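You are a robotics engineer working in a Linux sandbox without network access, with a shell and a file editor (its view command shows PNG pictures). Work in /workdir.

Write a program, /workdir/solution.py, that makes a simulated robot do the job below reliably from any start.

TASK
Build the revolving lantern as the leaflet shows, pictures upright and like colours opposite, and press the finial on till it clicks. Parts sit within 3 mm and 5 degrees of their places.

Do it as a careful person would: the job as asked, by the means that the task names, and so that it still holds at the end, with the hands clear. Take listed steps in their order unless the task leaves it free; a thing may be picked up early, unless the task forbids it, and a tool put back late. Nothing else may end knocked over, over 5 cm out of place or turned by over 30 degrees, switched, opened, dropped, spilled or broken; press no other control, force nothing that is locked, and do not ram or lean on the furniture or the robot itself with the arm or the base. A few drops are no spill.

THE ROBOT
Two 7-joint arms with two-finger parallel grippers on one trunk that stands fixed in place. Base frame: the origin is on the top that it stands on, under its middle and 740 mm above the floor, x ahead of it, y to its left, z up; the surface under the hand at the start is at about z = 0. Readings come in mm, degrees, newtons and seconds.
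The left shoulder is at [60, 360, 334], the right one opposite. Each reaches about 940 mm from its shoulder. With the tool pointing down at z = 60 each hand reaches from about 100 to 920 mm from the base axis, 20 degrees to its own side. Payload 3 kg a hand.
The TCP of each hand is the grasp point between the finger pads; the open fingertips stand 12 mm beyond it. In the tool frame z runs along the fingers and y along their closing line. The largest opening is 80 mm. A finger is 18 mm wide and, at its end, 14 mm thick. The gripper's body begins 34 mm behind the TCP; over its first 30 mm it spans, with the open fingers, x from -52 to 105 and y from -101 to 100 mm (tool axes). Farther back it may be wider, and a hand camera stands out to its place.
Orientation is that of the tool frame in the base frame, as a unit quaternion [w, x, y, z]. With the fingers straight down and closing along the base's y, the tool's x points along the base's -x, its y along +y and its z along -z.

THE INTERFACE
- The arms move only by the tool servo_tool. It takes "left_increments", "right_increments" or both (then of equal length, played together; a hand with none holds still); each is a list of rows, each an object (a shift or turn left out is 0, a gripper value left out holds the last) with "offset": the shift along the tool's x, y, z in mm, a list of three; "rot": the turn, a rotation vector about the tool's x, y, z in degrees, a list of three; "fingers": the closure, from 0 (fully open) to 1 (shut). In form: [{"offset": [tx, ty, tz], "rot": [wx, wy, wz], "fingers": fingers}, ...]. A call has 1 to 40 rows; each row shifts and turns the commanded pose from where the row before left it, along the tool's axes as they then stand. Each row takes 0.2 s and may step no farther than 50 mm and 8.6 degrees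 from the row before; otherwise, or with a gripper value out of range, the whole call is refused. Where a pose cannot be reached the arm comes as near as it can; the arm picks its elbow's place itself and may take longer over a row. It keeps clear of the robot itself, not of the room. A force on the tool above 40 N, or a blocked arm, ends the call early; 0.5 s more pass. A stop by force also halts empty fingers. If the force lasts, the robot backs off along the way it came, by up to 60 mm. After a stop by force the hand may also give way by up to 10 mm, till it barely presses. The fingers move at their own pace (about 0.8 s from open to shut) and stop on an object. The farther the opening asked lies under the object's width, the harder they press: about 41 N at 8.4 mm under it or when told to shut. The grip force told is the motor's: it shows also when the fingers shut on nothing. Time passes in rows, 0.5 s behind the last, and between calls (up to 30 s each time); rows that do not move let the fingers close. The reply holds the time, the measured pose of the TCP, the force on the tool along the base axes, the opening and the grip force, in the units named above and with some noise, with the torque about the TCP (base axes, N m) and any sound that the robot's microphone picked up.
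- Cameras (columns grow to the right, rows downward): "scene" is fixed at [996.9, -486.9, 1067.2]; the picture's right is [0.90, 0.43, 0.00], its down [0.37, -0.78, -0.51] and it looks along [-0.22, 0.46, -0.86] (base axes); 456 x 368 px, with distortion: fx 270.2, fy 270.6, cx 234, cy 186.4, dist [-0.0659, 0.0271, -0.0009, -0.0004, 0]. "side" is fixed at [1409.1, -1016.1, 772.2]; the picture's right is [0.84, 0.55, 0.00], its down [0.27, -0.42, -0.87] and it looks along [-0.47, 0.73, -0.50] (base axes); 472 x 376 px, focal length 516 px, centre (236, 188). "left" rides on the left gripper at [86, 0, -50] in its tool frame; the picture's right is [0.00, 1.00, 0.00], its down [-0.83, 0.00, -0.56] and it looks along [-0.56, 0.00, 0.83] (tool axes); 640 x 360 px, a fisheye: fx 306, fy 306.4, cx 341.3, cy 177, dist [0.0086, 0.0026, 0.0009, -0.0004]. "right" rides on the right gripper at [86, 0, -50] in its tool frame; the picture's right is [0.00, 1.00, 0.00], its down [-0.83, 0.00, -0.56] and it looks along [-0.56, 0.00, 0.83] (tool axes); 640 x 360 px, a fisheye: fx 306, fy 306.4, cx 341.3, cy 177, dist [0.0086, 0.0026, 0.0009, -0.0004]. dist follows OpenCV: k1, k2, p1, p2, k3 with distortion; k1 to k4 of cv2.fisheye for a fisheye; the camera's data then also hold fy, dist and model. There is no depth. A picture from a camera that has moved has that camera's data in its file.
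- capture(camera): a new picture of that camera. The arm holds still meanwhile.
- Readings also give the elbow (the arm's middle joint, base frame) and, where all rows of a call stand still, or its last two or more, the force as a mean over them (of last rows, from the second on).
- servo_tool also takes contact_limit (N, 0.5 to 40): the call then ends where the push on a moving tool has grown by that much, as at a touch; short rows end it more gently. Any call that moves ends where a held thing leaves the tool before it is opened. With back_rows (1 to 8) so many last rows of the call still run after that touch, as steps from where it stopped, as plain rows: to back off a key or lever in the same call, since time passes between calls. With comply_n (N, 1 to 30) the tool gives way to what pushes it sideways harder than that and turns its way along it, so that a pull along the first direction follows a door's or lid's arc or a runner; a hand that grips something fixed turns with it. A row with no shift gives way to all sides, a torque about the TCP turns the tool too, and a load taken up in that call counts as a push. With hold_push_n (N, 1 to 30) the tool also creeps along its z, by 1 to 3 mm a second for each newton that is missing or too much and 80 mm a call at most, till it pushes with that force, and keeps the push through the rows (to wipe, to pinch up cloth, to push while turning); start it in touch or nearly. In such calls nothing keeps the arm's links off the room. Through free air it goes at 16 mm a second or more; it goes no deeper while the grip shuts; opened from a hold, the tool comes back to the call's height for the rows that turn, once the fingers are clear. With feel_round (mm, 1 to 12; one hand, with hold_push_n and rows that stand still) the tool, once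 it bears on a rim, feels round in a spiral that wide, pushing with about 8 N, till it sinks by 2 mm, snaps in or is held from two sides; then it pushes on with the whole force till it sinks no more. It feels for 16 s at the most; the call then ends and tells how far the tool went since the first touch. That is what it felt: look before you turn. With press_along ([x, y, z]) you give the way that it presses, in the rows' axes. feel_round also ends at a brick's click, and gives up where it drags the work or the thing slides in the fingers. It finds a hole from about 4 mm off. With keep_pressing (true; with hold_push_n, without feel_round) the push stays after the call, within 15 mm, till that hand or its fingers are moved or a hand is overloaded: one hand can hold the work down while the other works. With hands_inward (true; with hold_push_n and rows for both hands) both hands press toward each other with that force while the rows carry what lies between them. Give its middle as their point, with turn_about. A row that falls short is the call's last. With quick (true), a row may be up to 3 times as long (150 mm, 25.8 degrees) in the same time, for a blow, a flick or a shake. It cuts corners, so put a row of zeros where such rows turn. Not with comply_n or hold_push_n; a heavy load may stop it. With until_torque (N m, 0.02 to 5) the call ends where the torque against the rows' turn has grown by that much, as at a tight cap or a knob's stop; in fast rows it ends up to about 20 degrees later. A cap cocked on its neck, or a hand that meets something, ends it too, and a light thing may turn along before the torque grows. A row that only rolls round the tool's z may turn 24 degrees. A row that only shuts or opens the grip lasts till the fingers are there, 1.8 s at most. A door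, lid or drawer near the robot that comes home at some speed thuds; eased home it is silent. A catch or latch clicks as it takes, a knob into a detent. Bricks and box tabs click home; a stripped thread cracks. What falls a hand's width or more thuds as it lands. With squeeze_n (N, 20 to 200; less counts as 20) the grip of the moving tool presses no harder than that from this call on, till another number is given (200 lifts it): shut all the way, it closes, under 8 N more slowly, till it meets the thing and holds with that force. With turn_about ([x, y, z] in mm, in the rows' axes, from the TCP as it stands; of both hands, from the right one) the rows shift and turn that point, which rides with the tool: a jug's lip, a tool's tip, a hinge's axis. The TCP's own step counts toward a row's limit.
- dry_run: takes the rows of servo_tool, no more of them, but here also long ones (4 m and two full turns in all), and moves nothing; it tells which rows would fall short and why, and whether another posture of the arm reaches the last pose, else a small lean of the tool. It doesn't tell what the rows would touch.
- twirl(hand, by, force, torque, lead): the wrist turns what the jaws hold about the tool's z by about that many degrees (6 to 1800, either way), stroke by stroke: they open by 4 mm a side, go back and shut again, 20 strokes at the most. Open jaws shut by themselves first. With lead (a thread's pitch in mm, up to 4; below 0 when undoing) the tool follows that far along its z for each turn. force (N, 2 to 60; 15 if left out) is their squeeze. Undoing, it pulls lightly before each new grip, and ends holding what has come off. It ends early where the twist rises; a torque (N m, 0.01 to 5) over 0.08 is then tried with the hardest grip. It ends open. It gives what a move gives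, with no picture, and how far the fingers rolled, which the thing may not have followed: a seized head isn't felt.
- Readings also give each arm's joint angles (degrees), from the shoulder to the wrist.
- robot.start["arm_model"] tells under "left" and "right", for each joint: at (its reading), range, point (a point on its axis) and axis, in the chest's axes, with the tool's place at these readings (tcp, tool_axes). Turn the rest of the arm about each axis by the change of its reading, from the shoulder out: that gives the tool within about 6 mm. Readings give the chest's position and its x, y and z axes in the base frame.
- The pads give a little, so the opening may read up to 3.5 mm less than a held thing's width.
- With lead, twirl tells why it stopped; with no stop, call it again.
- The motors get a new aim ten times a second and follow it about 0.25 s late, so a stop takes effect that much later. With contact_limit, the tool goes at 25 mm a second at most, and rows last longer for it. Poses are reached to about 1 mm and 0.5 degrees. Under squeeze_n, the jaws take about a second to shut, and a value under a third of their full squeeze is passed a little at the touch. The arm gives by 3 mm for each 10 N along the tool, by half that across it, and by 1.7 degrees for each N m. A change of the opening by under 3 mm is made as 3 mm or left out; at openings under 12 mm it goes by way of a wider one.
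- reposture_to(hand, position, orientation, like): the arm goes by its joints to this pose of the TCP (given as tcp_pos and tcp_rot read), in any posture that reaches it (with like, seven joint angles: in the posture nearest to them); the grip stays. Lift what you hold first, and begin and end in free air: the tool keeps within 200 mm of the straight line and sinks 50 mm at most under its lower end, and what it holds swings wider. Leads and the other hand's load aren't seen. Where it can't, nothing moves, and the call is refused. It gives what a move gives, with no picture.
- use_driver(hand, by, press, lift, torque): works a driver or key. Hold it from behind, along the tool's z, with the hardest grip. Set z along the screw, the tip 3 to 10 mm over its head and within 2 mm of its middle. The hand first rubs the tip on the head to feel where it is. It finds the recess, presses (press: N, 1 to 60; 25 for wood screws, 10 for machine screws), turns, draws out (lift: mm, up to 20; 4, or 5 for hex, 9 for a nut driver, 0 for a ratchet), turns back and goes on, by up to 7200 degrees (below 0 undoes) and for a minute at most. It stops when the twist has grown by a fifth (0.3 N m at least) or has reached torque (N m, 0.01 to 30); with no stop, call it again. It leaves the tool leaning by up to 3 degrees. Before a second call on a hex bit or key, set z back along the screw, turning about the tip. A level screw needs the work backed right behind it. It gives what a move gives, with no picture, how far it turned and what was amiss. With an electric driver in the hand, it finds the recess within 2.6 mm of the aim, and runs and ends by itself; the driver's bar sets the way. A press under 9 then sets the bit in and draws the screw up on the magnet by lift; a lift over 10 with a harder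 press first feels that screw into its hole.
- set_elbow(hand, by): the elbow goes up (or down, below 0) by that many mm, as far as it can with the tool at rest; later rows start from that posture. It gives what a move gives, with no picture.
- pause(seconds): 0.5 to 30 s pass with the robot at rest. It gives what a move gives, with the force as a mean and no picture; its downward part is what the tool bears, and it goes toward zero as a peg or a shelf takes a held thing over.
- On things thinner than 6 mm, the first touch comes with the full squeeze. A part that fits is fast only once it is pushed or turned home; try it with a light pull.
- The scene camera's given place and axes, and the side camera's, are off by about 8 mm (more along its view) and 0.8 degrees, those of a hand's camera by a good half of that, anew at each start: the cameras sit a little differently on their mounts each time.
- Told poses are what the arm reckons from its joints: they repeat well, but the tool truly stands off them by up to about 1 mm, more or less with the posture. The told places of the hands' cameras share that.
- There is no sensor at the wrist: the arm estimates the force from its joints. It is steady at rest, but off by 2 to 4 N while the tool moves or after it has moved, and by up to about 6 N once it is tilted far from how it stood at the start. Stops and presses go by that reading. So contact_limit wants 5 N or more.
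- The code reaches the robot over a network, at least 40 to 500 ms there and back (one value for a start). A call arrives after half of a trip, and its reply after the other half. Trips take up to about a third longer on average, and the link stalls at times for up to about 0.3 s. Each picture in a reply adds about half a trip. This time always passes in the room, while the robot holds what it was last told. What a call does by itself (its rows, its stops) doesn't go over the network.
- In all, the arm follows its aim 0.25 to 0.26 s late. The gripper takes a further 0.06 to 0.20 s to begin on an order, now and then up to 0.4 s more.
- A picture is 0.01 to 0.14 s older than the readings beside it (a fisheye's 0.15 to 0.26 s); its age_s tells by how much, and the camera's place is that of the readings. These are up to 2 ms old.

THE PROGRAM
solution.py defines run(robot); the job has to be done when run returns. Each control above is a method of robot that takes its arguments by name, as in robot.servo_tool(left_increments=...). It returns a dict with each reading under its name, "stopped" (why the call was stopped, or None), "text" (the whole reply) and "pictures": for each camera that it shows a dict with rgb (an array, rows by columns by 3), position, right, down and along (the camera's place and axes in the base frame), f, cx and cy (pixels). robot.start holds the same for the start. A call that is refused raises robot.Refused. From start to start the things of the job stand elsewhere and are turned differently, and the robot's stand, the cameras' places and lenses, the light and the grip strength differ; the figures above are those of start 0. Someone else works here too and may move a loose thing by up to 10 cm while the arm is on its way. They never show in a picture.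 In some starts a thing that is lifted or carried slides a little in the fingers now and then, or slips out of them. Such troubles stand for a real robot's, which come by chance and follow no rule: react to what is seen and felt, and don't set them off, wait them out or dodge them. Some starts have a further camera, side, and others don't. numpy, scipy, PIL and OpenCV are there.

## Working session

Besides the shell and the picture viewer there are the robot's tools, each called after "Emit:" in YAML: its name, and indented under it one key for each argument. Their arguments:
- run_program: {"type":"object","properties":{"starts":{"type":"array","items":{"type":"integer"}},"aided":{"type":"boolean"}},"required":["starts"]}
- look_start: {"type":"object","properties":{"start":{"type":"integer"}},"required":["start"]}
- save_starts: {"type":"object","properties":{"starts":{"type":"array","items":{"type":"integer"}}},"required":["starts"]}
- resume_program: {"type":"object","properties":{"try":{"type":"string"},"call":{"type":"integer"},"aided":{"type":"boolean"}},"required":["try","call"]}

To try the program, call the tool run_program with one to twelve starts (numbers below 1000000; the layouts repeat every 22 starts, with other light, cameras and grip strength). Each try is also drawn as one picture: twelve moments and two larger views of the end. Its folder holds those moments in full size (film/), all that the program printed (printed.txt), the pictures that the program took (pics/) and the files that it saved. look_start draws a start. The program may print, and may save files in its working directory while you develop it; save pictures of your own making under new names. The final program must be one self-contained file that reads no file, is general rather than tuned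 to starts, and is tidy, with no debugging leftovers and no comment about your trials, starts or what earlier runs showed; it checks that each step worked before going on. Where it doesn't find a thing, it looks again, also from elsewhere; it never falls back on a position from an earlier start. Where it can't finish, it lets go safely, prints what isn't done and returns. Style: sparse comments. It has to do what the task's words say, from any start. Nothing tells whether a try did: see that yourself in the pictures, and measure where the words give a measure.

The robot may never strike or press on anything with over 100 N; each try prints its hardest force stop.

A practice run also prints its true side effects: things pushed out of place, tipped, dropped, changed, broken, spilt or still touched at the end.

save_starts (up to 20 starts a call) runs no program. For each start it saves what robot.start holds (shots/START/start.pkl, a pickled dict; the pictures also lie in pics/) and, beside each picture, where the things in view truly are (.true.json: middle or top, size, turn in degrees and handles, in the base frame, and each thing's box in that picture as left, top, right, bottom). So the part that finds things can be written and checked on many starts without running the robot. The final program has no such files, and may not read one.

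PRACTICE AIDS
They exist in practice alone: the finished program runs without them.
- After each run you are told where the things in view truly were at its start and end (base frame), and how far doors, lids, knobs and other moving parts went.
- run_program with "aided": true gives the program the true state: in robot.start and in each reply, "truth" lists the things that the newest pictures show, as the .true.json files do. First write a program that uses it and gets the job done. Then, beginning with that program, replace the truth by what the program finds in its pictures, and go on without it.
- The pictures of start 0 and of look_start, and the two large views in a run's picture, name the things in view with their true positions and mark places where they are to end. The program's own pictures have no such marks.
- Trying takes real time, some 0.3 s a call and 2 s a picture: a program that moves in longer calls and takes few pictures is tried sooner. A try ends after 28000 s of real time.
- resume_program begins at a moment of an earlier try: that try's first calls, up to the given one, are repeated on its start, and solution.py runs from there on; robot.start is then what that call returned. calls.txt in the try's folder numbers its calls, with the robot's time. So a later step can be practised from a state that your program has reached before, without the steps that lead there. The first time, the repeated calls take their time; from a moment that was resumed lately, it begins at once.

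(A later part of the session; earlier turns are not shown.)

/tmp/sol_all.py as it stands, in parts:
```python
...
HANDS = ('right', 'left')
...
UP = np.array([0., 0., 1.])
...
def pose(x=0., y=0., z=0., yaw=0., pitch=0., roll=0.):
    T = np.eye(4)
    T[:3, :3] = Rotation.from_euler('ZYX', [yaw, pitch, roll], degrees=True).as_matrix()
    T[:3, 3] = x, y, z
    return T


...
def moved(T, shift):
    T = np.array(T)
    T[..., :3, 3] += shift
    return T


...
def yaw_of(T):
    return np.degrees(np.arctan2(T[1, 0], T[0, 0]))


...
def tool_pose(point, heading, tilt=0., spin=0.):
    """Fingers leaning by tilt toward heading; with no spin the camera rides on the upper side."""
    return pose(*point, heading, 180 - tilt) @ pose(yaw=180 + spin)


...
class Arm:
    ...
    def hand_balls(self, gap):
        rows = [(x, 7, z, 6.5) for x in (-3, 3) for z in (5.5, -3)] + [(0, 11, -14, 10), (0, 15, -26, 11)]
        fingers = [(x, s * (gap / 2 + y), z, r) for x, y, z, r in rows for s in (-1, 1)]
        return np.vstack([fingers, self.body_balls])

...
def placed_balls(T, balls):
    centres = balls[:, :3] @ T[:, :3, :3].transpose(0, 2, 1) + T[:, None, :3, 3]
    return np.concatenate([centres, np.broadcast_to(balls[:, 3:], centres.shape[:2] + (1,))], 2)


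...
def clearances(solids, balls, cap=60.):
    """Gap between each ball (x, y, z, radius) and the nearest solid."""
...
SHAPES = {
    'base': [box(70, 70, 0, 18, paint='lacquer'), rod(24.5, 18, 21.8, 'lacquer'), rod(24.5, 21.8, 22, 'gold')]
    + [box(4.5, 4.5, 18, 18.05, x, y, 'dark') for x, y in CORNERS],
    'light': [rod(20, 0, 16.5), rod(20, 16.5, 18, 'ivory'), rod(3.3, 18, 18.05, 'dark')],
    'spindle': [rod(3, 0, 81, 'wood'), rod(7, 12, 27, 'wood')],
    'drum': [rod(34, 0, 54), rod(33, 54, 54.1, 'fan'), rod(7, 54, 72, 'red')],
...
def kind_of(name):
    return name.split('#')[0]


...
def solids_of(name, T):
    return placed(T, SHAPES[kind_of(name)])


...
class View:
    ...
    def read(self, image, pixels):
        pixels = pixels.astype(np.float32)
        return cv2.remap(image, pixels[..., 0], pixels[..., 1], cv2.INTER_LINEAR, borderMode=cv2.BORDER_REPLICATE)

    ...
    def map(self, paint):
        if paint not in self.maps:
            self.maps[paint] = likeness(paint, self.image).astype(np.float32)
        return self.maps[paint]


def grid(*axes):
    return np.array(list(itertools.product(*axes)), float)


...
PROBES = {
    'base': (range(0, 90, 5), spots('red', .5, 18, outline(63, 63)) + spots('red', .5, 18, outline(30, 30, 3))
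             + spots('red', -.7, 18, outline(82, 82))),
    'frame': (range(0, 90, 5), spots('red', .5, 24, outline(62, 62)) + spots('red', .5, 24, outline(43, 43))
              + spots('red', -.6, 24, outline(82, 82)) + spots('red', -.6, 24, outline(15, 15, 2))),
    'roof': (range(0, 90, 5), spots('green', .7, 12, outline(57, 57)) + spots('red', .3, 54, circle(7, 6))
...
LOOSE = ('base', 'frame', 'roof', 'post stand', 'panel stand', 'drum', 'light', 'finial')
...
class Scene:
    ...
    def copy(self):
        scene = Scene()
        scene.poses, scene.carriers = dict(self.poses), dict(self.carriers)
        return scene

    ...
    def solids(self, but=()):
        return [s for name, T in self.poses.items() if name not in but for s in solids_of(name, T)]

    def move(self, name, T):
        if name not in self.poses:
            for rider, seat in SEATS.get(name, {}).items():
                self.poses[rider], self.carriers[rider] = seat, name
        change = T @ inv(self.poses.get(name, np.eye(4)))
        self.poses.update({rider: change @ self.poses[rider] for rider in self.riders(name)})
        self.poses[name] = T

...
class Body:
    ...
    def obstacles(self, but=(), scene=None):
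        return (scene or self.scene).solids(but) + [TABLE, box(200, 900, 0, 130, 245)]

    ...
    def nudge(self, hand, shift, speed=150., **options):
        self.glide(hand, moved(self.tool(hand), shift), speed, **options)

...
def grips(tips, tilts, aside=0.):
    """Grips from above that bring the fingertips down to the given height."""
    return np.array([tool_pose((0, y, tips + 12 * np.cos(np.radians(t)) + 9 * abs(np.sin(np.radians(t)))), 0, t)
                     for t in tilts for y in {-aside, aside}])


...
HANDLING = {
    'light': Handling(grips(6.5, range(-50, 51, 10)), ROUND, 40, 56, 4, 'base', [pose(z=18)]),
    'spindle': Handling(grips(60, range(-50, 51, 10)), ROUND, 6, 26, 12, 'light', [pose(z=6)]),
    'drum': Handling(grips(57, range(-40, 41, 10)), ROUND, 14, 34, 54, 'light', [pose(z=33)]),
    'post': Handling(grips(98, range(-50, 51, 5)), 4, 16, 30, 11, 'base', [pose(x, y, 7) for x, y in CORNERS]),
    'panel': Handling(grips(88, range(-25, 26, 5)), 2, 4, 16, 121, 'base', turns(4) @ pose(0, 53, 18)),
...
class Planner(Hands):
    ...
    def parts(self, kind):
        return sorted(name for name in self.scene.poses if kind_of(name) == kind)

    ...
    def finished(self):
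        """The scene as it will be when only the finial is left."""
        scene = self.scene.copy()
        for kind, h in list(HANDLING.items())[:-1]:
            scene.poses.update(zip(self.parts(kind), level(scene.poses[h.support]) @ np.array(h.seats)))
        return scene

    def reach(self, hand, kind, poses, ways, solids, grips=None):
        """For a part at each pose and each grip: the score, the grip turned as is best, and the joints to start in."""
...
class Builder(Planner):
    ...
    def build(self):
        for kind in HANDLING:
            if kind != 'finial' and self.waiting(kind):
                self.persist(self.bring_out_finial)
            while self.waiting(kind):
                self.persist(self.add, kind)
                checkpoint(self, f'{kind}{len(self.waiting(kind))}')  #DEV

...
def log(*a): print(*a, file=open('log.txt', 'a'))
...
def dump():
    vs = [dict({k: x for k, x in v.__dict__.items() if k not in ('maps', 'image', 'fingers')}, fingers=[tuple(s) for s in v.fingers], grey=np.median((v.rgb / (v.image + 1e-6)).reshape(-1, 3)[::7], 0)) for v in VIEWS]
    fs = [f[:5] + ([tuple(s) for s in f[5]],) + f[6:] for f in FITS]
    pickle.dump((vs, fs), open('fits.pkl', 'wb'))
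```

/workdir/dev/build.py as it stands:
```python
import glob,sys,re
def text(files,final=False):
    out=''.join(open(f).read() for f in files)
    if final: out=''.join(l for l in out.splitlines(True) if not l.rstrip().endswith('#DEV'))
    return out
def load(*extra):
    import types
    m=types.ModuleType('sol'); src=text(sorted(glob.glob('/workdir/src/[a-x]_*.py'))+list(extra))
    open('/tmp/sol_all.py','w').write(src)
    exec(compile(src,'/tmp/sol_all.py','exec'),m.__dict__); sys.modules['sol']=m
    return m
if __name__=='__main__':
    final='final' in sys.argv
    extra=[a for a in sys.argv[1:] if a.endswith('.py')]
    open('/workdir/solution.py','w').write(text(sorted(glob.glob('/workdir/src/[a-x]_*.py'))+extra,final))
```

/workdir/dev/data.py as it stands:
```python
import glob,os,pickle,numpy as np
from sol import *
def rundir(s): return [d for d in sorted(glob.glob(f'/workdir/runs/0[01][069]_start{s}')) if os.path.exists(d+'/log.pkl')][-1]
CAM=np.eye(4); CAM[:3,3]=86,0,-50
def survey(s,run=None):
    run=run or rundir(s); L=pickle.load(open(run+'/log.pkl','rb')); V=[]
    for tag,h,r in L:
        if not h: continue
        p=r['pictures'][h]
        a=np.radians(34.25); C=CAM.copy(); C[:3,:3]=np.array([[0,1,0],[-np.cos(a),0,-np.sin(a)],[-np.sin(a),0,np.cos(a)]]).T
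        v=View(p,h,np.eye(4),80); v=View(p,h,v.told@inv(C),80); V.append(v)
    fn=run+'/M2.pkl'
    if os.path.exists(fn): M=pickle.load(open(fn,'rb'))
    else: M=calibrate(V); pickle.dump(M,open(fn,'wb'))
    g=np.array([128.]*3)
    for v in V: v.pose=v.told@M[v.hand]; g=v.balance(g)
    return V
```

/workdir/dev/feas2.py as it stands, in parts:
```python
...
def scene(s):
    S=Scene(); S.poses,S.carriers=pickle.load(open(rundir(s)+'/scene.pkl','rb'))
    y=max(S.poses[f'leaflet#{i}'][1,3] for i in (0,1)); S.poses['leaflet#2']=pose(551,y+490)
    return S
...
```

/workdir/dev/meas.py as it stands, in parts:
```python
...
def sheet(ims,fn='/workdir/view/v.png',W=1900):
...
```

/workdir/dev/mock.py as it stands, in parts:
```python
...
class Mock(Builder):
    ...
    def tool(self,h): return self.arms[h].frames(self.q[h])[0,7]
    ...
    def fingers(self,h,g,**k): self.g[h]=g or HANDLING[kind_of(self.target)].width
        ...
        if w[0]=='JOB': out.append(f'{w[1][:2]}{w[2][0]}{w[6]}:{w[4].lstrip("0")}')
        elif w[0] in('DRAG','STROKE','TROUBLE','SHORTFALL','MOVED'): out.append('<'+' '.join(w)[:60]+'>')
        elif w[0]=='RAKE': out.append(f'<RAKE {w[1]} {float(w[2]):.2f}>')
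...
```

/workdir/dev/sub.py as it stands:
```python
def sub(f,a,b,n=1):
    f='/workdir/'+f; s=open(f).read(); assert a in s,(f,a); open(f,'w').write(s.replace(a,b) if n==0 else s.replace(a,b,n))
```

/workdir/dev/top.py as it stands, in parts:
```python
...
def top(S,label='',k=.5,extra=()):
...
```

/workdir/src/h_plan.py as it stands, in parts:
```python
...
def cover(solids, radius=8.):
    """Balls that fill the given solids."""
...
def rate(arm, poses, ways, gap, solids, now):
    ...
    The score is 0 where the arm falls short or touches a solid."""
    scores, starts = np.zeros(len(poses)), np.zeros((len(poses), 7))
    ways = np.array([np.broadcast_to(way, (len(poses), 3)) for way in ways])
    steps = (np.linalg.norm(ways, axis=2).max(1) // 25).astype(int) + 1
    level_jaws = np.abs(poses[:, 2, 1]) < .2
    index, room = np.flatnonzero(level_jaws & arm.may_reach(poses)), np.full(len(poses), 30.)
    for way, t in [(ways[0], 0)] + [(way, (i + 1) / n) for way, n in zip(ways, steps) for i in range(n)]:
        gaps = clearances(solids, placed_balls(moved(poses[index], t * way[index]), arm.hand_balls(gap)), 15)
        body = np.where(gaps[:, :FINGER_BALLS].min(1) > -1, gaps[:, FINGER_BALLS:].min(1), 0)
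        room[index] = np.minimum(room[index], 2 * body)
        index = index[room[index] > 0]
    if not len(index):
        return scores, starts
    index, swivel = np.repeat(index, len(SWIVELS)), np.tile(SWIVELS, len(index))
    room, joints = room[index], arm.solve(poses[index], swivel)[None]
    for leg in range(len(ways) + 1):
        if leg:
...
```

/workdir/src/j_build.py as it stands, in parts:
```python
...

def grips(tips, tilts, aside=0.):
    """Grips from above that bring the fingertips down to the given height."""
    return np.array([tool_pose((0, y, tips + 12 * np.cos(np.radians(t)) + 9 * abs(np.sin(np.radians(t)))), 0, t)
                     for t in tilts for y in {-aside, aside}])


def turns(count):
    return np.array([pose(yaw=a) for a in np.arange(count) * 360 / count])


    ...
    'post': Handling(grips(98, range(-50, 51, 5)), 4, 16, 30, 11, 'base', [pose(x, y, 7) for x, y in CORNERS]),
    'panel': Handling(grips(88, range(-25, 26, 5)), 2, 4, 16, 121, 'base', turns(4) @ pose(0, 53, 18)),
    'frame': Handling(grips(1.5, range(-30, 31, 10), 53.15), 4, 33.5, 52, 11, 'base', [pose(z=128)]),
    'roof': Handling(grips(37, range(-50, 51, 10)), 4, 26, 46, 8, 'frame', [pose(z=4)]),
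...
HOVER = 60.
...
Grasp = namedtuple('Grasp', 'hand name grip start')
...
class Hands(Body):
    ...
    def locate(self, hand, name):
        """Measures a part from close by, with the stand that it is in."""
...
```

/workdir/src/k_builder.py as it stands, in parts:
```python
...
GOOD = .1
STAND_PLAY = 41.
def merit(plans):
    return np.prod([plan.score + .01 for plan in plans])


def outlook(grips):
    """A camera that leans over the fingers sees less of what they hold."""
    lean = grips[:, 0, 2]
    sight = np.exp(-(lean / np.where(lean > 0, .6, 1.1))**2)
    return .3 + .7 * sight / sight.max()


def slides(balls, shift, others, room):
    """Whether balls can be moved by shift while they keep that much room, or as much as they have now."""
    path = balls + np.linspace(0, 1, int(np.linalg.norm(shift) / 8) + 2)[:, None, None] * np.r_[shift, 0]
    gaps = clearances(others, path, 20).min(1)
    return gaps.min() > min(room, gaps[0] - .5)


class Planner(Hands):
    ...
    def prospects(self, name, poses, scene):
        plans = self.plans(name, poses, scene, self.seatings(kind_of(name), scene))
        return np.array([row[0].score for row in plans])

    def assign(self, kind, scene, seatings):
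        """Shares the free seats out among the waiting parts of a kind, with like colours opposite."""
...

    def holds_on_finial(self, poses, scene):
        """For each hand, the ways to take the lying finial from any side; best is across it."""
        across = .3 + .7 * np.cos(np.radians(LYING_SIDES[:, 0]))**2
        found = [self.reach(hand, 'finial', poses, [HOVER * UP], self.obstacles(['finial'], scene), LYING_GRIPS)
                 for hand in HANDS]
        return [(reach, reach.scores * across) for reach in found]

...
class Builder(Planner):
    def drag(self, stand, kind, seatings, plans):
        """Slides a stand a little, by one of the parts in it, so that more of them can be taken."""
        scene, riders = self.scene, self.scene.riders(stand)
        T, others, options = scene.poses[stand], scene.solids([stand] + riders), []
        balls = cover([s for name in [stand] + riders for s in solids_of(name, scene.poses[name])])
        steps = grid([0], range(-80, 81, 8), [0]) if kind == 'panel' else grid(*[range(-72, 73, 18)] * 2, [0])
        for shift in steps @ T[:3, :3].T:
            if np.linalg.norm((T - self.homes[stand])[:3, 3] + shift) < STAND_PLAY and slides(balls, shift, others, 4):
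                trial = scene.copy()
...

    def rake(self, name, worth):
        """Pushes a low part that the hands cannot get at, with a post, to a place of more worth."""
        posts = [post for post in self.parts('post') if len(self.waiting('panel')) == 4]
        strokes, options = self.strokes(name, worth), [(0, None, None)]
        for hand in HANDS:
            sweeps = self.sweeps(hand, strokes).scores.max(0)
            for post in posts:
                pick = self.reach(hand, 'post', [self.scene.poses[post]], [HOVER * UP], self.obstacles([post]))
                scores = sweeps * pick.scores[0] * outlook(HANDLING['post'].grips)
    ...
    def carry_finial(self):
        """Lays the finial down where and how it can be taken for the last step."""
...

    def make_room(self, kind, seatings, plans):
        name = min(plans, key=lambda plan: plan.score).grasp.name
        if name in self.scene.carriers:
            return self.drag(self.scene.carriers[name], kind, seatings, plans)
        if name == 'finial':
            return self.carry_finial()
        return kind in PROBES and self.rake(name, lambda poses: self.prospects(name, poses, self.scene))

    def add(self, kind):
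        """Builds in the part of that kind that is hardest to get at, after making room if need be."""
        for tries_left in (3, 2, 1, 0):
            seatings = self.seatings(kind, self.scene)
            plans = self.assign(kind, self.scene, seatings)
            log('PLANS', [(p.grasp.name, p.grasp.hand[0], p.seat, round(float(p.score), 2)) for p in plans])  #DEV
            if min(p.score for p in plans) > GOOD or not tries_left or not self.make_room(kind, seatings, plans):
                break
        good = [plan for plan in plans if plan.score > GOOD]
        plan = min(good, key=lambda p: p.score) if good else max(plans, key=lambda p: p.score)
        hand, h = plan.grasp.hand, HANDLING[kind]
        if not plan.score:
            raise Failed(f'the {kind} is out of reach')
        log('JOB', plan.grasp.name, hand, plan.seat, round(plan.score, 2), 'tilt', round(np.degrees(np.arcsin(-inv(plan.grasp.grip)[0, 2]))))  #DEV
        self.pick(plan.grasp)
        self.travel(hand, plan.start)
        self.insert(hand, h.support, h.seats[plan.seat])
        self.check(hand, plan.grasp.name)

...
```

```bash
cd /workdir/dev; cat > t2.py <<'E'
from mock import *
from feas2 import which
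A=Arm('left',[0,0,334])
C=[(x,t) for x in (-30,0,30) for t in range(-45,46,5)]
G=np.array([pose(x)@grips(88,[t])[0] for x,t in C])
c=clearances(SHAPES['panel'],placed_balls(G,A.hand_balls(16)))[:,12:].min(1); print(c.reshape(3,-1).round())
G=G[c>8]; C=[x for x,k in zip(C,c>8) if k]
for s in range(22):
    b=Mock(s); S=b.finished(); 
    for n in b.parts('panel')+['frame','roof']: S.poses[n]=b.scene.poses[n]
    out=''
    for g in (None,np.vstack([G,pose(yaw=180)@G])):
        for h in HANDS:
            r=b.reach(h,'panel',S.poses['base']@np.array(HANDLING['panel'].seats),[151*UP],b.obstacles(scene=S),g)
            out+=f' {h[0]} '+' '.join(f'{x.max():.2f}'.lstrip('0')+('' if g is None or h=='right' else str(C[x.argmax()%len(C)]).replace(' ','')) for x in r.scores)
        out+=' |'
    print(s,S.poses['base'][:2,3].round(),round(yaw_of(S.poses['base'])),out)
E
python t2.py
```

```text
[[ 3.  6. 10. 10. 11. 14. 18. 21. 22. 22. 22. 21. 20. 19. 18. 17. 16. 15. 14.]
 [ 4.  7. 10. 13. 16. 18. 19. 21. 22. 22. 22. 21. 19. 17. 14. 11.  8.  7.  4.]
 [14. 15. 16. 17. 18. 19. 20. 21. 22. 22. 22. 21. 19. 15. 11.  6.  1. -4. -8.]]
0 [570.  36.] 76  r .94 .00 .94 .00 l .94 .00 .95 .00 | r .94 .62 .94 .81 l .94(0,5) .61(30,-25) .95(0,-20) .80(30,-15) |
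1 [768.  -9.] 83  r .94 .94 .46 .88 l .94 .89 .00 .94 | r .94 .94 .59 .88 l .94(0,-20) .89(0,-20) .00(-30,-35) .94(30,15) |
2 [687. -79.] 6  r .94 .95 .94 .94 l .92 .94 .88 .79 | r .94 .95 .94 .94 l .92(0,-10) .94(0,-15) .88(0,-15) .82(30,-10) |
3 [646. -55.] 64  r .93 .93 .94 .95 l .95 .48 .94 .93 | r .93 .93 .94 .95 l .95(0,-20) .89(30,0) .94(0,-20) .93(30,15) |
4 [573.  -8.] 80  r .94 .95 .95 .00 l .94 .94 .95 .00 | r .94 .95 .95 .61 l .94(0,5) .94(30,15) .95(0,-15) .61(30,-25) |
5 [715. -62.] 9  r .94 .95 .93 .94 l .94 .94 .86 .90 | r .94 .95 .93 .94 l .94(0,5) .94(0,-15) .86(0,-25) .90(0,-25) |
6 [653.  47.] 61  r .93 .95 .94 .94 l .95 .93 .94 .92 | r .93 .95 .94 .94 l .95(0,-20) .93(30,15) .94(0,5) .92(0,-20) |
7 [584. -94.] 8  r .83 .95 .93 .95 l .83 .94 .94 .94 | r .91 .95 .93 .95 l .91(-30,0) .94(0,-10) .94(0,-5) .94(0,-15) |
8 [622.  99.] 61  r .93 .94 .93 .91 l .95 .93 .95 .92 | r .93 .94 .93 .93 l .95(0,-20) .93(30,15) .95(0,5) .92(0,-20) |
9 [701. -13.] 84  r .95 .95 .94 .94 l .95 .94 .92 .94 | r .95 .95 .94 .94 l .95(0,-20) .94(30,15) .92(0,-20) .94(30,10) |
10 [669.   0.] 7  r .94 .95 .94 .94 l .95 .95 .94 .94 | r .94 .95 .94 .94 l .95(0,5) .95(0,-10) .94(0,5) .94(0,-20) |
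11 [700.  -4.] 83  r .94 .95 .94 .94 l .95 .94 .94 .94 | r .94 .95 .94 .94 l .95(0,-20) .94(0,0) .94(0,-20) .94(30,10) |
12 [630. -18.] 7  r .94 .95 .94 .95 l .95 .94 .94 .95 | r .95 .95 .94 .95 l .95(30,15) .94(0,-10) .94(30,15) .95(0,-20) |
13 [ 606. -115.] 63  r .94 .92 .95 .95 l .94 .91 .94 .93 | r .94 .95 .95 .95 l .94(0,-20) .93(-30,-5) .94(0,-20) .93(30,15) |
14 [739. -69.] -3  r .94 .95 .94 .94 l .94 .94 .86 .00 | r .94 .95 .94 .94 l .94(30,15) .94(0,-20) .86(0,-25) .18(30,-30) |
15 [ 618. -154.] 22  r .93 .95 .92 .95 l .94 .93 .73 .93 | r .93 .96 .92 .95 l .94(0,-10) .93(0,-20) .73(0,-25) .93(0,-20) |
16 [627.   2.] 87  r .94 .95 .95 .94 l .94 .94 .95 .94 | r .94 .95 .95 .94 l .94(0,-5) .94(30,15) .95(0,-20) .94(30,10) |
17 [683.  18.] 80  r .94 .95 .94 .94 l .95 .94 .94 .93 | r .94 .95 .94 .94 l .95(0,-20) .94(30,15) .94(0,-20) .93(0,-5) |
18 [714.  14.] 87  r .95 .94 .93 .91 l .95 .94 .94 .94 | r .95 .94 .93 .93 l .95(0,-20) .94(0,5) .94(0,-20) .94(0,0) |
19 [793. 111.] 4  r .00 .65 .81 .00 l .94 .94 .91 .35 | r .26 .71 .81 .00 l .94(30,15) .94(0,-20) .93(30,20) .48(0,-30) |
20 [739.  15.] -1  r .88 .95 .94 .63 l .94 .95 .91 .77 | r .88 .95 .94 .69 l .94(0,0) .95(0,-15) .93(30,20) .79(0,-30) |
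21 [728.   5.] 6  r .91 .95 .94 .66 l .94 .95 .91 .93 | r .93 .95 .94 .69 l .94(0,5) .95(0,-20) .93(30,20) .93(0,-20) |
```

```bash
cd /workdir/dev; python - <<'E'
from sub import sub
f='src/j_build.py'
sub(f,'''def grips(tips, tilts, aside=0.):''','''def grips(tips, tilts, along=(0,), aside=(0,)):''')
sub(f,'''tool_pose((0, y, tips + 12''','''tool_pose((x, y, tips + 12''')
sub(f,'''for t in tilts for y in {-aside, aside}])''','''for t, x, y in grid(tilts, along, aside)])''')
sub(f,'''grips(88, range(-25, 26, 5)), 2, 4, 16, 121, 'base', turns(4) @ pose(0, 53, 18)),''','''grips(88, range(-30, 31, 5), (-25, 0, 25)), 2, 4, 16, 121, 'base', turns(4) @ pose(0, 53, 18)),''')
sub(f,"range(-30, 31, 10), 53.15)","range(-30, 31, 10), aside=(-53.15, 53.15))")
sub('src/h_plan.py',"min(1) > -1, gaps","min(1) > .5, gaps")
f='src/k_builder.py'
sub(f,'''    """A camera that leans over the fingers sees less of what they hold."""
    lean = grips[:, 0, 2]
    sight = np.exp(-(lean / np.where(lean > 0, .6, 1.1))**2)
    return .3 + .7 * sight / sight.max()
''','''    """Upright grips on the middle are best; a camera that leans over the fingers sees less of what they hold."""
    lean = grips[:, 0, 2]
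    sight = np.exp(-(lean / np.where(lean > 0, .6, 1.1))**2 - (grips[:, 0, 3] / 50)**2)
    return .3 + .7 * sight / sight.max()
''')
s=open('/workdir/'+f).read()
a=s.index('    def drag('); b=s.index('    def rake(')
s=s[:a]+'''    def drag(self, kind, plans):
        """Slides a stand or the base a little, by a part in it, so that more parts of the kind can be built in."""
        options = [option for whole in (kind + ' stand', 'base') for option in self.shifts(whole, kind)]
        for value, whole, shift in sorted(options, key=lambda option: -option[0]):
            if value < 2 * merit(plans):
                break
            score, grasp = self.handle(whole, shift)
            if score > GOOD:
                log('DRAG', whole, grasp.name, grasp.hand, shift.round(), round(value, 3), round(merit(plans), 3), round(score, 2))  #DEV
                self.grasp(grasp)
                before = self.tool(grasp.hand)
                self.nudge(grasp.hand, shift, 20, contact_limit=10)
                self.scene.move(whole, moved(self.scene.poses[whole], (self.tool(grasp.hand) - before)[:3, 3]))
                self.fingers(grasp.hand, HANDLING[kind_of(grasp.name)].opening)
                self.nudge(grasp.hand, HOVER * UP, 60)
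                self.locate(grasp.hand, grasp.name)
                return True
        return False

'''+s[b:]
s=s.replace('''    def holds_on_finial(''','''    def shifts(self, whole, kind):
        """What it would do for the parts of a kind to slide a stand or the base this way or that."""
        scene, movers = self.scene, [whole] + self.scene.riders(whole)
        T, others, seatings = scene.poses[whole], scene.solids(movers), self.seatings(kind, scene)
        balls = cover([s for name in movers for s in solids_of(name, scene.poses[name])])
        # A panel would slide along its slot.
        steps = grid([0], range(-80, 81, 8), [0]) if whole == 'panel stand' else grid(*[range(-72, 73, 18)] * 2, [0])
        for shift in steps @ T[:3, :3].T:
            if np.linalg.norm((T - self.homes[whole])[:2, 3] + shift[:2]) < STAND_PLAY and slides(balls, shift, others, 4):
                trial = scene.copy()
                trial.move(whole, moved(T, shift))
                plans = self.assign(kind, trial, self.seatings(kind, trial) if whole == 'base' else seatings)
                yield merit(plans) * np.exp(-np.linalg.norm(shift) / 100), whole, shift

    def handle(self, whole, shift):
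        """The best grasp on a part by which to drag what it stands in, with its score."""
        kind, riders = 'panel' if whole == 'panel stand' else 'post', self.scene.riders(whole)
        h, best = HANDLING[kind], (0, None)
        every = (turns(h.turns)[:, None] @ h.grips).reshape(-1, 4, 4)
        for hand, name in itertools.product(HANDS, set(self.parts(kind)) & set(riders)):
            at, ways = [self.scene.poses[name]], [HOVER * UP, shift, shift + HOVER * UP]
            free = self.reach(hand, kind, at, ways[:1], self.obstacles([name]), every)
            pull = self.reach(hand, kind, at, ways, self.obstacles([whole] + riders), every)
            scores = np.minimum(free.scores, pull.scores)[0] * np.tile(outlook(h.grips), h.turns)
            k = scores.argmax()
            if scores[k] > best[0]:
                best = scores[k], Grasp(hand, name, every[k], pull.starts[0, k])
        return best

    def holds_on_finial(''')
s=s.replace('''    def make_room(self, kind, seatings, plans):
        name = min(plans, key=lambda plan: plan.score).grasp.name
        if name in self.scene.carriers:
            return self.drag(self.scene.carriers[name], kind, seatings, plans)
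        if name == 'finial':
            return self.carry_finial()
        return kind in PROBES and self.rake(name, lambda poses: self.prospects(name, poses, self.scene))
''','''    def make_room(self, kind, plans):
        if kind in ('post', 'panel'):
            return self.drag(kind, plans)
        if kind == 'finial':
            return self.carry_finial()
        return kind in LOOSE and self.rake(kind, lambda poses: self.prospects(kind, poses, self.scene))
''').replace('''            seatings = self.seatings(kind, self.scene)
            plans = self.assign(kind, self.scene, seatings)
''','''            plans = self.assign(kind, self.scene, self.seatings(kind, self.scene))
''').replace("self.make_room(kind, seatings, plans)","self.make_room(kind, plans)")
open('/workdir/'+f,'w').write(s)
sub('dev/mock.py',"out.append('<'+' '.join(w)[:60]+'>')","out.append('<'+' '.join(w if w[0]!='STROKE' else [w[0],w[2][:4]]+w[-4:])[:60]+'>')")
E
cat > mk.sh <<'E'
#!/bin/bash
export OMP_NUM_THREADS=1 OPENBLAS_NUM_THREADS=1; cd /workdir/dev; a=(); b=(); i=0
for s in "$@"; do if (( i++ % 2 )); then b+=($s); else a+=($s); fi; done
python mock.py ${a[@]} > /tmp/a.txt 2>&1 & sleep 2; python mock.py ${b[@]} > /tmp/b.txt 2>&1; wait; cat /tmp/a.txt /tmp/b.txt | sort -n -s
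E
chmod +x mk.sh; ./mk.sh $(seq 0 21)
```

```text
0 ok (12, '   SHORT finial -5') 16s <RAKE finial 0.06> <STROKE 0.19 [-38.64 -10.35 0. ]> <carry> lil-30:.51 spl-20:.73 drl0:.92 pol0:.83 pol0:.82 pol5:.9 pol0:.92 <DRAG panel stand panel#1 left [39. 7. 0.] 0.052 0.003 0.95> pal25:.33 pal20:.38 pal0:.63 pal-5:.9 frr0:.87 ror0:.92 fir65:.62
1 ok (3, '   carry option ri') 22s lir10:.85 spr30:.74 drl20:.81 <DRAG post stand post#0 left [18. -0. -0.] 0.272 0.01 0.75> pol35:.52 pol20:.72 pol5:.83 pol-5:.91 <DRAG base post#1 left [-34. 22. 0.] 0.179 0.005 0.96> pal25:.45 pal-5:.72 pal5:.85 pal0:.88 frr0:.88 ror0:.92 <carry> fir65:.69
2 ok (13, 'JOB post#2 left 1 ') 15s lir-30:.52 spr30:.71 drl30:.42 <DRAG post stand post#0 right [ 38. -13. -0.] 0.154 0.0 0.64> pol15:.6 por35:.59 pol5:.76 pol5:.85 pal15:.73 pal-5:.8 pal15:.84 pal0:.82 frr0:.88 ror0:.92 <carry> fir65:.7
3 ok (12, 'JOB panel#3 left 2') 24s lir10:.85 spr30:.8 drl-10:.52 <DRAG post stand post#0 left [36. 2. 0.] 0.389 0.003 0.86> pol5:.88 pol5:.88 pol0:.9 pol5:.9 <DRAG panel stand panel#2 left [-32. 0. -0.] 0.199 0.006 0.95> pal0:.5 pal15:.59 pal0:.88 pal5:.84 frr0:.88 ror-10:.82 <carry> fil65:.7
4 ok (15, 'JOB panel#3 left 2') 21s lir20:.65 spr30:.78 drl30:.68 por25:.62 pol5:.75 pol10:.81 pol5:.91 <DRAG panel stand panel#1 left [32. 4. 0.] 0.099 0.005 0.93> pal25:.26 pal10:.64 pal0:.89 pal-5:.84 frr0:.88 ror0:.92 <carry> <carry> fir65:.57
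5 ok (13, 'JOB light left 0 0') 7s <carry> <carry> lil-20:.46 spr30:.74 drl-10:.69 por35:.72 pol5:.76 pol5:.83 pol5:.85 pal25:.58 pal20:.71 pal0:.86 pal0:.86 frr0:.88 ror0:.92 fir70:.65
6 ok (10, 'JOB panel#3 left 1') 15s lil-40:.2 spl-20:.72 drl0:.81 <DRAG post stand post#0 left [36. 0. 0.] 0.446 0.0 0.74> pol0:.9 pol0:.9 pol0:.91 pol0:.91 pal5:.57 pal-5:.61 pal0:.87 pal0:.85 frr0:.87 ror0:.92 <carry> <carry> fil65:.68
7 ok (11, 'JOB light left 0 0') 28s <RAKE light 0.04> <STROKE 0.10 [-42.43 42.43 0. ]> lil-20:.35 spr30:.75 drr40:.51 <DRAG post stand post#0 right [36. -1. 0.] 0.086 0.0 0.58> pol10:.44 pol0:.66 pol15:.77 pol5:.84 <DRAG panel stand panel#2 left [-16. 1. 0.] 0.263 0.007 0.94> pal-5:.49 pal15:.73 pal0:.88 pal0:.87 frr0:.89 ror0:.88 <carry> <carry> fir65:.68
8 FAILED the panel is out of reach (7, 'JOB post#2 left 1 ') 69s lil0:.8 spl-20:.71 drl20:.84 <DRAG post stand post#0 left [ 15. -37. 0.] 0.002 0.0 0.56> pol5:.52 pol-10:.66 pol5:.75 pol-10:.83 pal0:.47 pal0:.86 pal0:.84 <TROUBLE the panel is out of reach> <TROUBLE the panel is out of reach> <TROUBLE the panel is out of reach> <TROUBLE the panel is out of reach> <TROUBLE the panel is out of reach> <TROUBLE the panel is out of reach>
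9 ok (16, 'STROKE 0.202731863') 20s <RAKE finial 0.13> <STROKE 0.25 [-38.64 -10.35 0. ]> <carry> <RAKE light 0.10> <STROKE 0.14 [-57.5 99.59 0. ]> lil20:.63 spr30:.75 drl40:.61 <DRAG post stand post#0 left [ 38. -12. 0.] 0.309 0.002 0.86> pol-10:.8 pol0:.77 pol5:.82 pol0:.88 <DRAG panel stand panel#1 left [40. 3. 0.] 0.182 0.005 0.93> pal0:.49 pal20:.69 pal-5:.88 pal5:.86 frr0:.88 ror0:.93 fir65:.76
10 ok (2, '   carry option ri') 22s lil0:.56 spr30:.74 drl10:.8 <DRAG post stand post#0 left [36. -4. 0.] 0.443 0.0 0.58> pol10:.8 pol-5:.87 pol-5:.87 pol-5:.9 <DRAG panel stand panel#2 left [-23. -5. -0.] 0.272 0.007 0.9> pal5:.63 pal-5:.65 pal0:.87 pal0:.86 frr0:.88 ror0:.93 <carry> fir65:.67
11 FAILED the right arm finds no clear way (13, 'JOB light left 0 0') 39s <RAKE light 0.17> <STROKE 0.24 -6.47 -24.15 0. ]> lil-30:.35 spl-20:.74 drl-20:.68 pol-10:.84 pol0:.84 pol5:.84 pol5:.92 <DRAG panel stand panel#1 left [24. -0. -0.] 0.284 0.007 0.94> pal-5:.64 pal10:.71 pal20:.85 pal0:.89 frr0:.88 ror0:.9 <carry> <carry> <TROUBLE the right arm finds no clear way> <carry> <carry> <TROUBLE the right arm finds no clear way> <carry> <carry> <TROUBLE the right arm finds no clear way> <carry> <carry> <TROUBLE the right arm finds no clear way> <carry> <carry> <TROUBLE the right arm finds no clear way> <carry> <carry> <TROUBLE the right arm finds no clear way>
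12 ok (13, 'JOB finial left 0 ') 22s lil-10:.64 spr30:.72 drl20:.82 <DRAG post stand post#0 left [36. 3. -0.] 0.503 0.004 0.88> pol5:.91 pol5:.9 pol5:.91 pol0:.92 <DRAG panel stand panel#1 left [23. -6. -0.] 0.394 0.007 0.93> pal-10:.79 pal20:.78 pal0:.88 pal0:.87 frr0:.89 ror0:.92 fil65:.18
13 ok (4, 'JOB light left 0 0') 22s lil-10:.2 spr30:.75 drl30:.68 <DRAG post stand post#0 right [ 37. -16. -0.] 0.267 0.0 0.78> pol5:.75 pol-5:.78 pol5:.86 pol5:.91 <DRAG panel stand panel#1 left [ 30. -11. 0.] 0.39 0.007 0.94> pal-10:.83 pal20:.79 pal5:.88 pal5:.85 frr0:.87 ror10:.86 fir70:.6
14 FAILED the panel is out of reach (12, 'JOB panel#2 left 2') 41s <carry> <RAKE light 0.03> <STROKE 0.07 [-57.5 -99.59 0. ]> lil-30:.31 spr30:.76 drl20:.53 <DRAG post stand post#0 left [ 20. -35. 0.] 0.189 0.002 0.82> por25:.65 pol-15:.72 pol5:.71 pol-5:.87 pal25:.47 pal0:.86 pal5:.87 <TROUBLE the panel is out of reach> <TROUBLE the panel is out of reach> <TROUBLE the panel is out of reach> <TROUBLE the panel is out of reach> <TROUBLE the panel is out of reach> <TROUBLE the panel is out of reach>
15 ok (10, 'JOB panel#3 left 0') 20s lil-20:.17 spr30:.77 drl30:.67 <DRAG post stand post#0 right [36. 1. 0.] 0.395 0.003 0.87> pol10:.83 por20:.82 pol10:.84 pol5:.9 pal-5:.44 pal25:.62 pal10:.77 pal0:.89 frr0:.88 ror10:.86 <carry> <carry> fir65:.7
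16 ok (9, 'JOB panel#3 left 0') 22s lil-10:.5 spl-20:.71 drl40:.65 <DRAG post stand post#0 left [ 39. -11. -0.] 0.283 0.0 0.73> pol0:.8 pol-15:.81 pol5:.84 pol5:.88 <DRAG panel stand panel#1 left [24. 4. -0.] 0.255 0.006 0.95> pal-5:.58 pal10:.66 pal5:.85 pal0:.88 frr0:.89 ror0:.94 fir65:.7
17 ok (9, 'JOB light left 0 0') 12s <carry> <carry> lil-30:.24 spl-20:.75 drl-20:.6 pol5:.91 pol0:.91 pol5:.89 pol0:.91 <DRAG panel stand panel#1 left [32. -2. 0.] 0.288 0.007 0.95> pal-5:.63 pal20:.76 pal5:.88 pal0:.85 frr0:.88 ror0:.9 fir65:.71
18 ok (0, '   SHORT finial -4') 15s <RAKE light 0.19> <STROKE 0.26 [-24.15 6.47 0. ]> lil-20:.44 spl-20:.75 drl40:.5 <DRAG post stand post#0 left [35. 8. 0.] 0.413 0.005 0.91> pol10:.82 pol0:.86 pol0:.9 pol-5:.91 pal25:.13 pal10:.87 pal5:.86 pal-5:.86 frr0:.88 ror0:.93 <carry> fil70:.27
19 ok (6, '   carry option ri') 20s <RAKE finial 0.02> <STROKE 0.04 [-42.43 -42.43 0. ]> <carry> <RAKE light 0.04> <STROKE 0.07 [-12.5 -21.65 0. ]> lil-40:.11 spl-20:.7 drl10:.88 <DRAG post stand post#0 left [36. 18. 0.] 0.369 0.0 0.83> pol25:.77 pol10:.84 pol0:.89 pol0:.91 <DRAG panel stand panel#1 left [16. -2. 0.] 0.167 0.007 0.95> pal30:.32 pal20:.58 pal0:.86 pal0:.87 frr30:.64 rol10:.85 fir65:.6
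20 ok (10, 'JOB panel#3 left 1') 20s <RAKE light 0.07> <STROKE 0.14 [-42.43 42.43 0. ]> lir-30:.33 spr30:.72 drl30:.52 pol-20:.58 pol5:.86 pol10:.85 pol0:.91 <DRAG panel stand panel#1 left [31. 6. 0.] 0.192 0.005 0.95> pal-5:.63 pal10:.66 pal25:.6 pal0:.89 frr0:.87 ror10:.91 <carry> <carry> <carry> fir65:.77
21 ok (18, 'JOB panel#3 left 3') 26s <RAKE finial 0.00> lil-30:.38 <RAKE finial 0.07> <STROKE 0.10 [-42.5 73.61 0. ]> <carry> spr30:.76 <RAKE drum 0.21> <STROKE 0.31 [-6.47 24.15 0. ]> drl20:.54 <DRAG post stand post#0 left [36. -3. -0.] 0.357 0.0 0.71> pol-20:.72 pol5:.89 pol5:.89 pol0:.9 <DRAG panel stand panel#1 left [24. -2. 0.] 0.309 0.006 0.94> pal-10:.65 pal20:.75 pal0:.89 pal5:.86 frr0:.88 ror10:.9 <carry> <carry> fir65:.75
```

```bash
cd /workdir/dev; grep -E "PLANS.*panel" /tmp/mock14.txt | head -4;  grep -E "carry|PLANS.*finial" /tmp/mock11.txt | head -4; grep -E "carry|PLANS.*(finial|panel)" /tmp/mock18.txt /tmp/mock10.txt /tmp/mock1.txt | cut -c1-200| head -24; cat > t3.py <<'E'
from mock import *
from top import top,sheet
ims=[]
for s in map(int,sys.argv[1:]):
    b=Mock(s)
    def rec(t): raise t
    b.recover=rec
    try: b.build()
    except Failed as e: print(e)
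    ims.append(top(b.scene,s,.6)); pickle.dump((b.scene.poses,b.scene.carriers,b.q,b.homes),open(f'/tmp/st{s}.pkl','wb'))
sheet(ims,W=1600)
E
python t3.py 14 11 18 8
```

```text
PLANS [('panel#0', 'l', 0, 0.87), ('panel#1', 'l', 1, 0.92), ('panel#2', 'l', 2, 0.47), ('panel#3', 'r', 3, 0.0)]
PLANS [('panel#0', 'l', 0, 0.9), ('panel#1', 'l', 1, 0.86), ('panel#3', 'r', 3, 0.0)]
PLANS [('panel#0', 'l', 0, 0.87), ('panel#3', 'r', 3, 0.0)]
PLANS [('panel#3', 'r', 3, 0.0)]
PLANS [('finial', 'r', 0, 0.0)]
   carry option right [330.   0.] 0.6114341664297156 0.9206707291739833 0.7169637981084298 [ 760.   -341.02] -90.00000000000001
   carry option left [90.  0.] 0.13729081033714532 0.8952749598817173 0.002000000000000001 [555.51  42.22] 59.99999999999999
PLANS [('finial', 'r', 0, 0.0)]
/tmp/mock18.txt:PLANS [('panel#0', 'l', 1, 0.91), ('panel#1', 'l', 0, 0.87), ('panel#2', 'l', 3, 0.88), ('panel#3', 'l', 2, 0.13)]
/tmp/mock18.txt:PLANS [('panel#0', 'l', 1, 0.88), ('panel#1', 'l', 0, 0.92), ('panel#2', 'l', 3, 0.87)]
/tmp/mock18.txt:PLANS [('panel#0', 'l', 1, 0.9), ('panel#1', 'l', 0, 0.86)]
/tmp/mock18.txt:PLANS [('panel#0', 'l', 1, 0.86)]
/tmp/mock18.txt:PLANS [('finial', 'r', 0, 0.0)]
/tmp/mock18.txt:   carry option left [165.  40.] 0.3125171326112057 0.6240823434222578 0.2654070763823841 [867.78 495.51] 150.0
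/tmp/mock18.txt:PLANS [('finial', 'l', 0, 0.27)]
/tmp/mock10.txt:PLANS [('panel#0', 'r', 3, 0.0), ('panel#1', 'l', 0, 0.86), ('panel#2', 'l', 1, 0.86), ('panel#3', 'l', 2, 0.88)]
/tmp/mock10.txt:PLANS [('panel#0', 'l', 1, 0.64), ('panel#1', 'l', 2, 0.91), ('panel#2', 'l', 3, 0.86), ('panel#3', 'l', 0, 0.63)]
/tmp/mock10.txt:PLANS [('panel#0', 'l', 1, 0.65), ('panel#1', 'l', 2, 0.9), ('panel#2', 'l', 3, 0.86)]
/tmp/mock10.txt:PLANS [('panel#1', 'l', 2, 0.87), ('panel#2', 'l', 3, 0.91)]
/tmp/mock10.txt:PLANS [('panel#2', 'l', 3, 0.86)]
/tmp/mock10.txt:PLANS [('finial', 'r', 0, 0.0)]
/tmp/mock10.txt:   carry option right [135. -20.] 0.09780323393909998 0.7391704411707964 0.7508634319936399 [ 760.   -241.02] -90.00000000000001
/tmp/mock10.txt:PLANS [('finial', 'r', 0, 0.67)]
/tmp/mock1.txt:PLANS [('panel#0', 'l', 1, 0.71), ('panel#1', 'l', 0, 0.85), ('panel#2', 'l', 3, 0.88), ('panel#3', 'r', 2, 0.0)]
/tmp/mock1.txt:PLANS [('panel#0', 'l', 2, 0.45), ('panel#1', 'l', 3, 0.9), ('panel#2', 'l', 0, 0.85), ('panel#3', 'l', 1, 0.74)]
/tmp/mock1.txt:PLANS [('panel#1', 'l', 3, 0.89), ('panel#2', 'l', 0, 0.92), ('panel#3', 'l', 1, 0.72)]
/tmp/mock1.txt:PLANS [('panel#1', 'l', 3, 0.9), ('panel#2', 'l', 0, 0.85)]
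/tmp/mock1.txt:PLANS [('panel#1', 'l', 3, 0.88)]
/tmp/mock1.txt:PLANS [('finial', 'r', 0, 0.0)]
/tmp/mock1.txt:   carry option right [240. -30.] 0.12301040686416495 0.2989597204844327 0.7563895179441013 [ 814.49 -242.22] -120.00000000000001
/tmp/mock1.txt:PLANS [('finial', 'r', 0, 0.69)]
the panel is out of reachTraceback (most recent call last):
  File "/workdir/dev/t3.py", line 10, in <module>
    ims.append(top(b.scene,s,.6)); pickle.dump((b.scene.poses,b.scene.carriers,b.q,b.homes),open(f'/tmp/st{s}.pkl','wb'))
               ~~~^^^^^^^^^^^^^^
  File "/workdir/dev/top.py", line 16, in top
    cv2.putText(im,label,(3,15),0,.6,(0,0,0),2); cv2.rectangle(im,(0,0),(W-1,H-1),(0,0,0)); return im
    ~~~~~~~~~~~^^^^^^^^^^^^^^^^^^^^^^^^^^^^^^^^
cv2.error: OpenCV(4.12.0) :-1: error: (-5:Bad argument) in function 'putText'
> Overload resolution failed:
>  - Can't convert object to 'str' for 'text'
>  - Can't convert object to 'str' for 'text'
```

View /workdir/view/v.png

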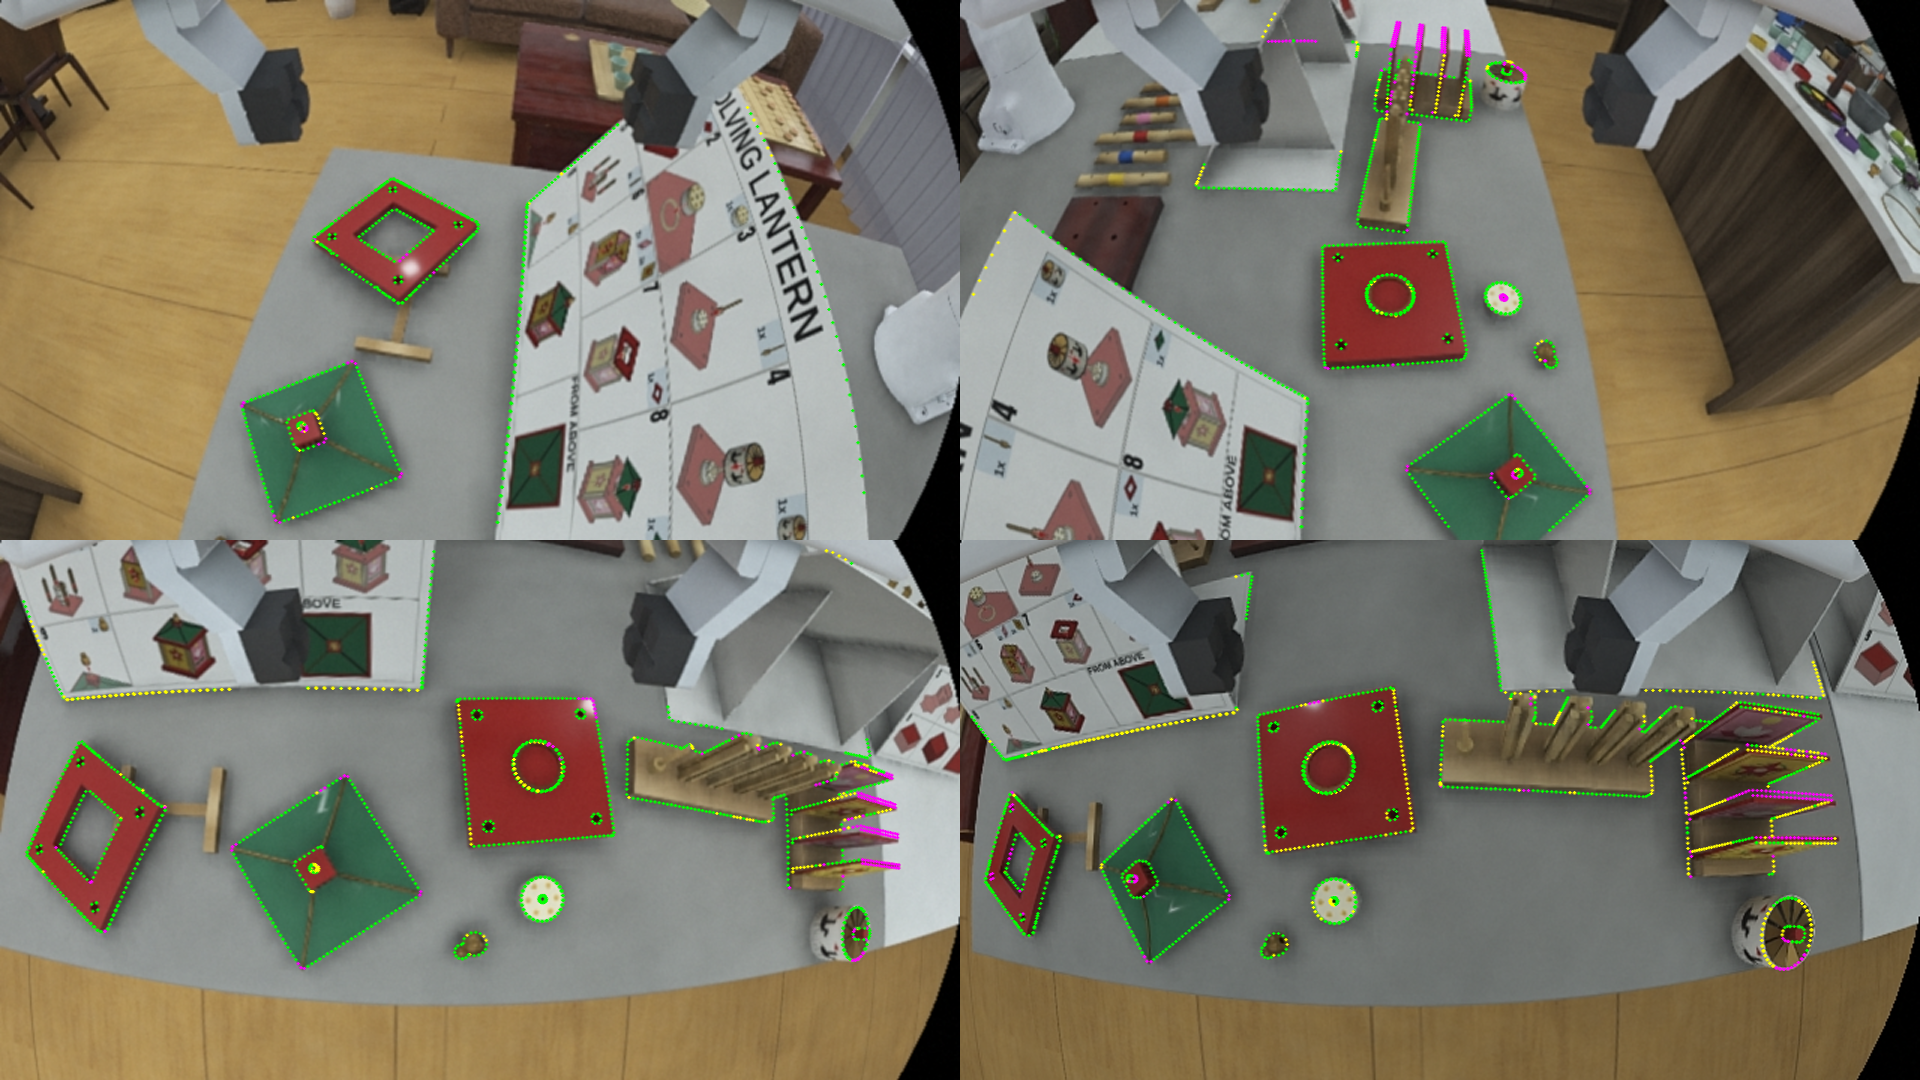

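```bash
cd /workdir/dev; sed -i 's/top(b.scene,s,.6)/top(b.scene,str(s),.6)/' t3.py; python t3.py 14 11 18 8
```

```text
the panel is out of reach
the right arm finds no clear way
the panel is out of reach
```

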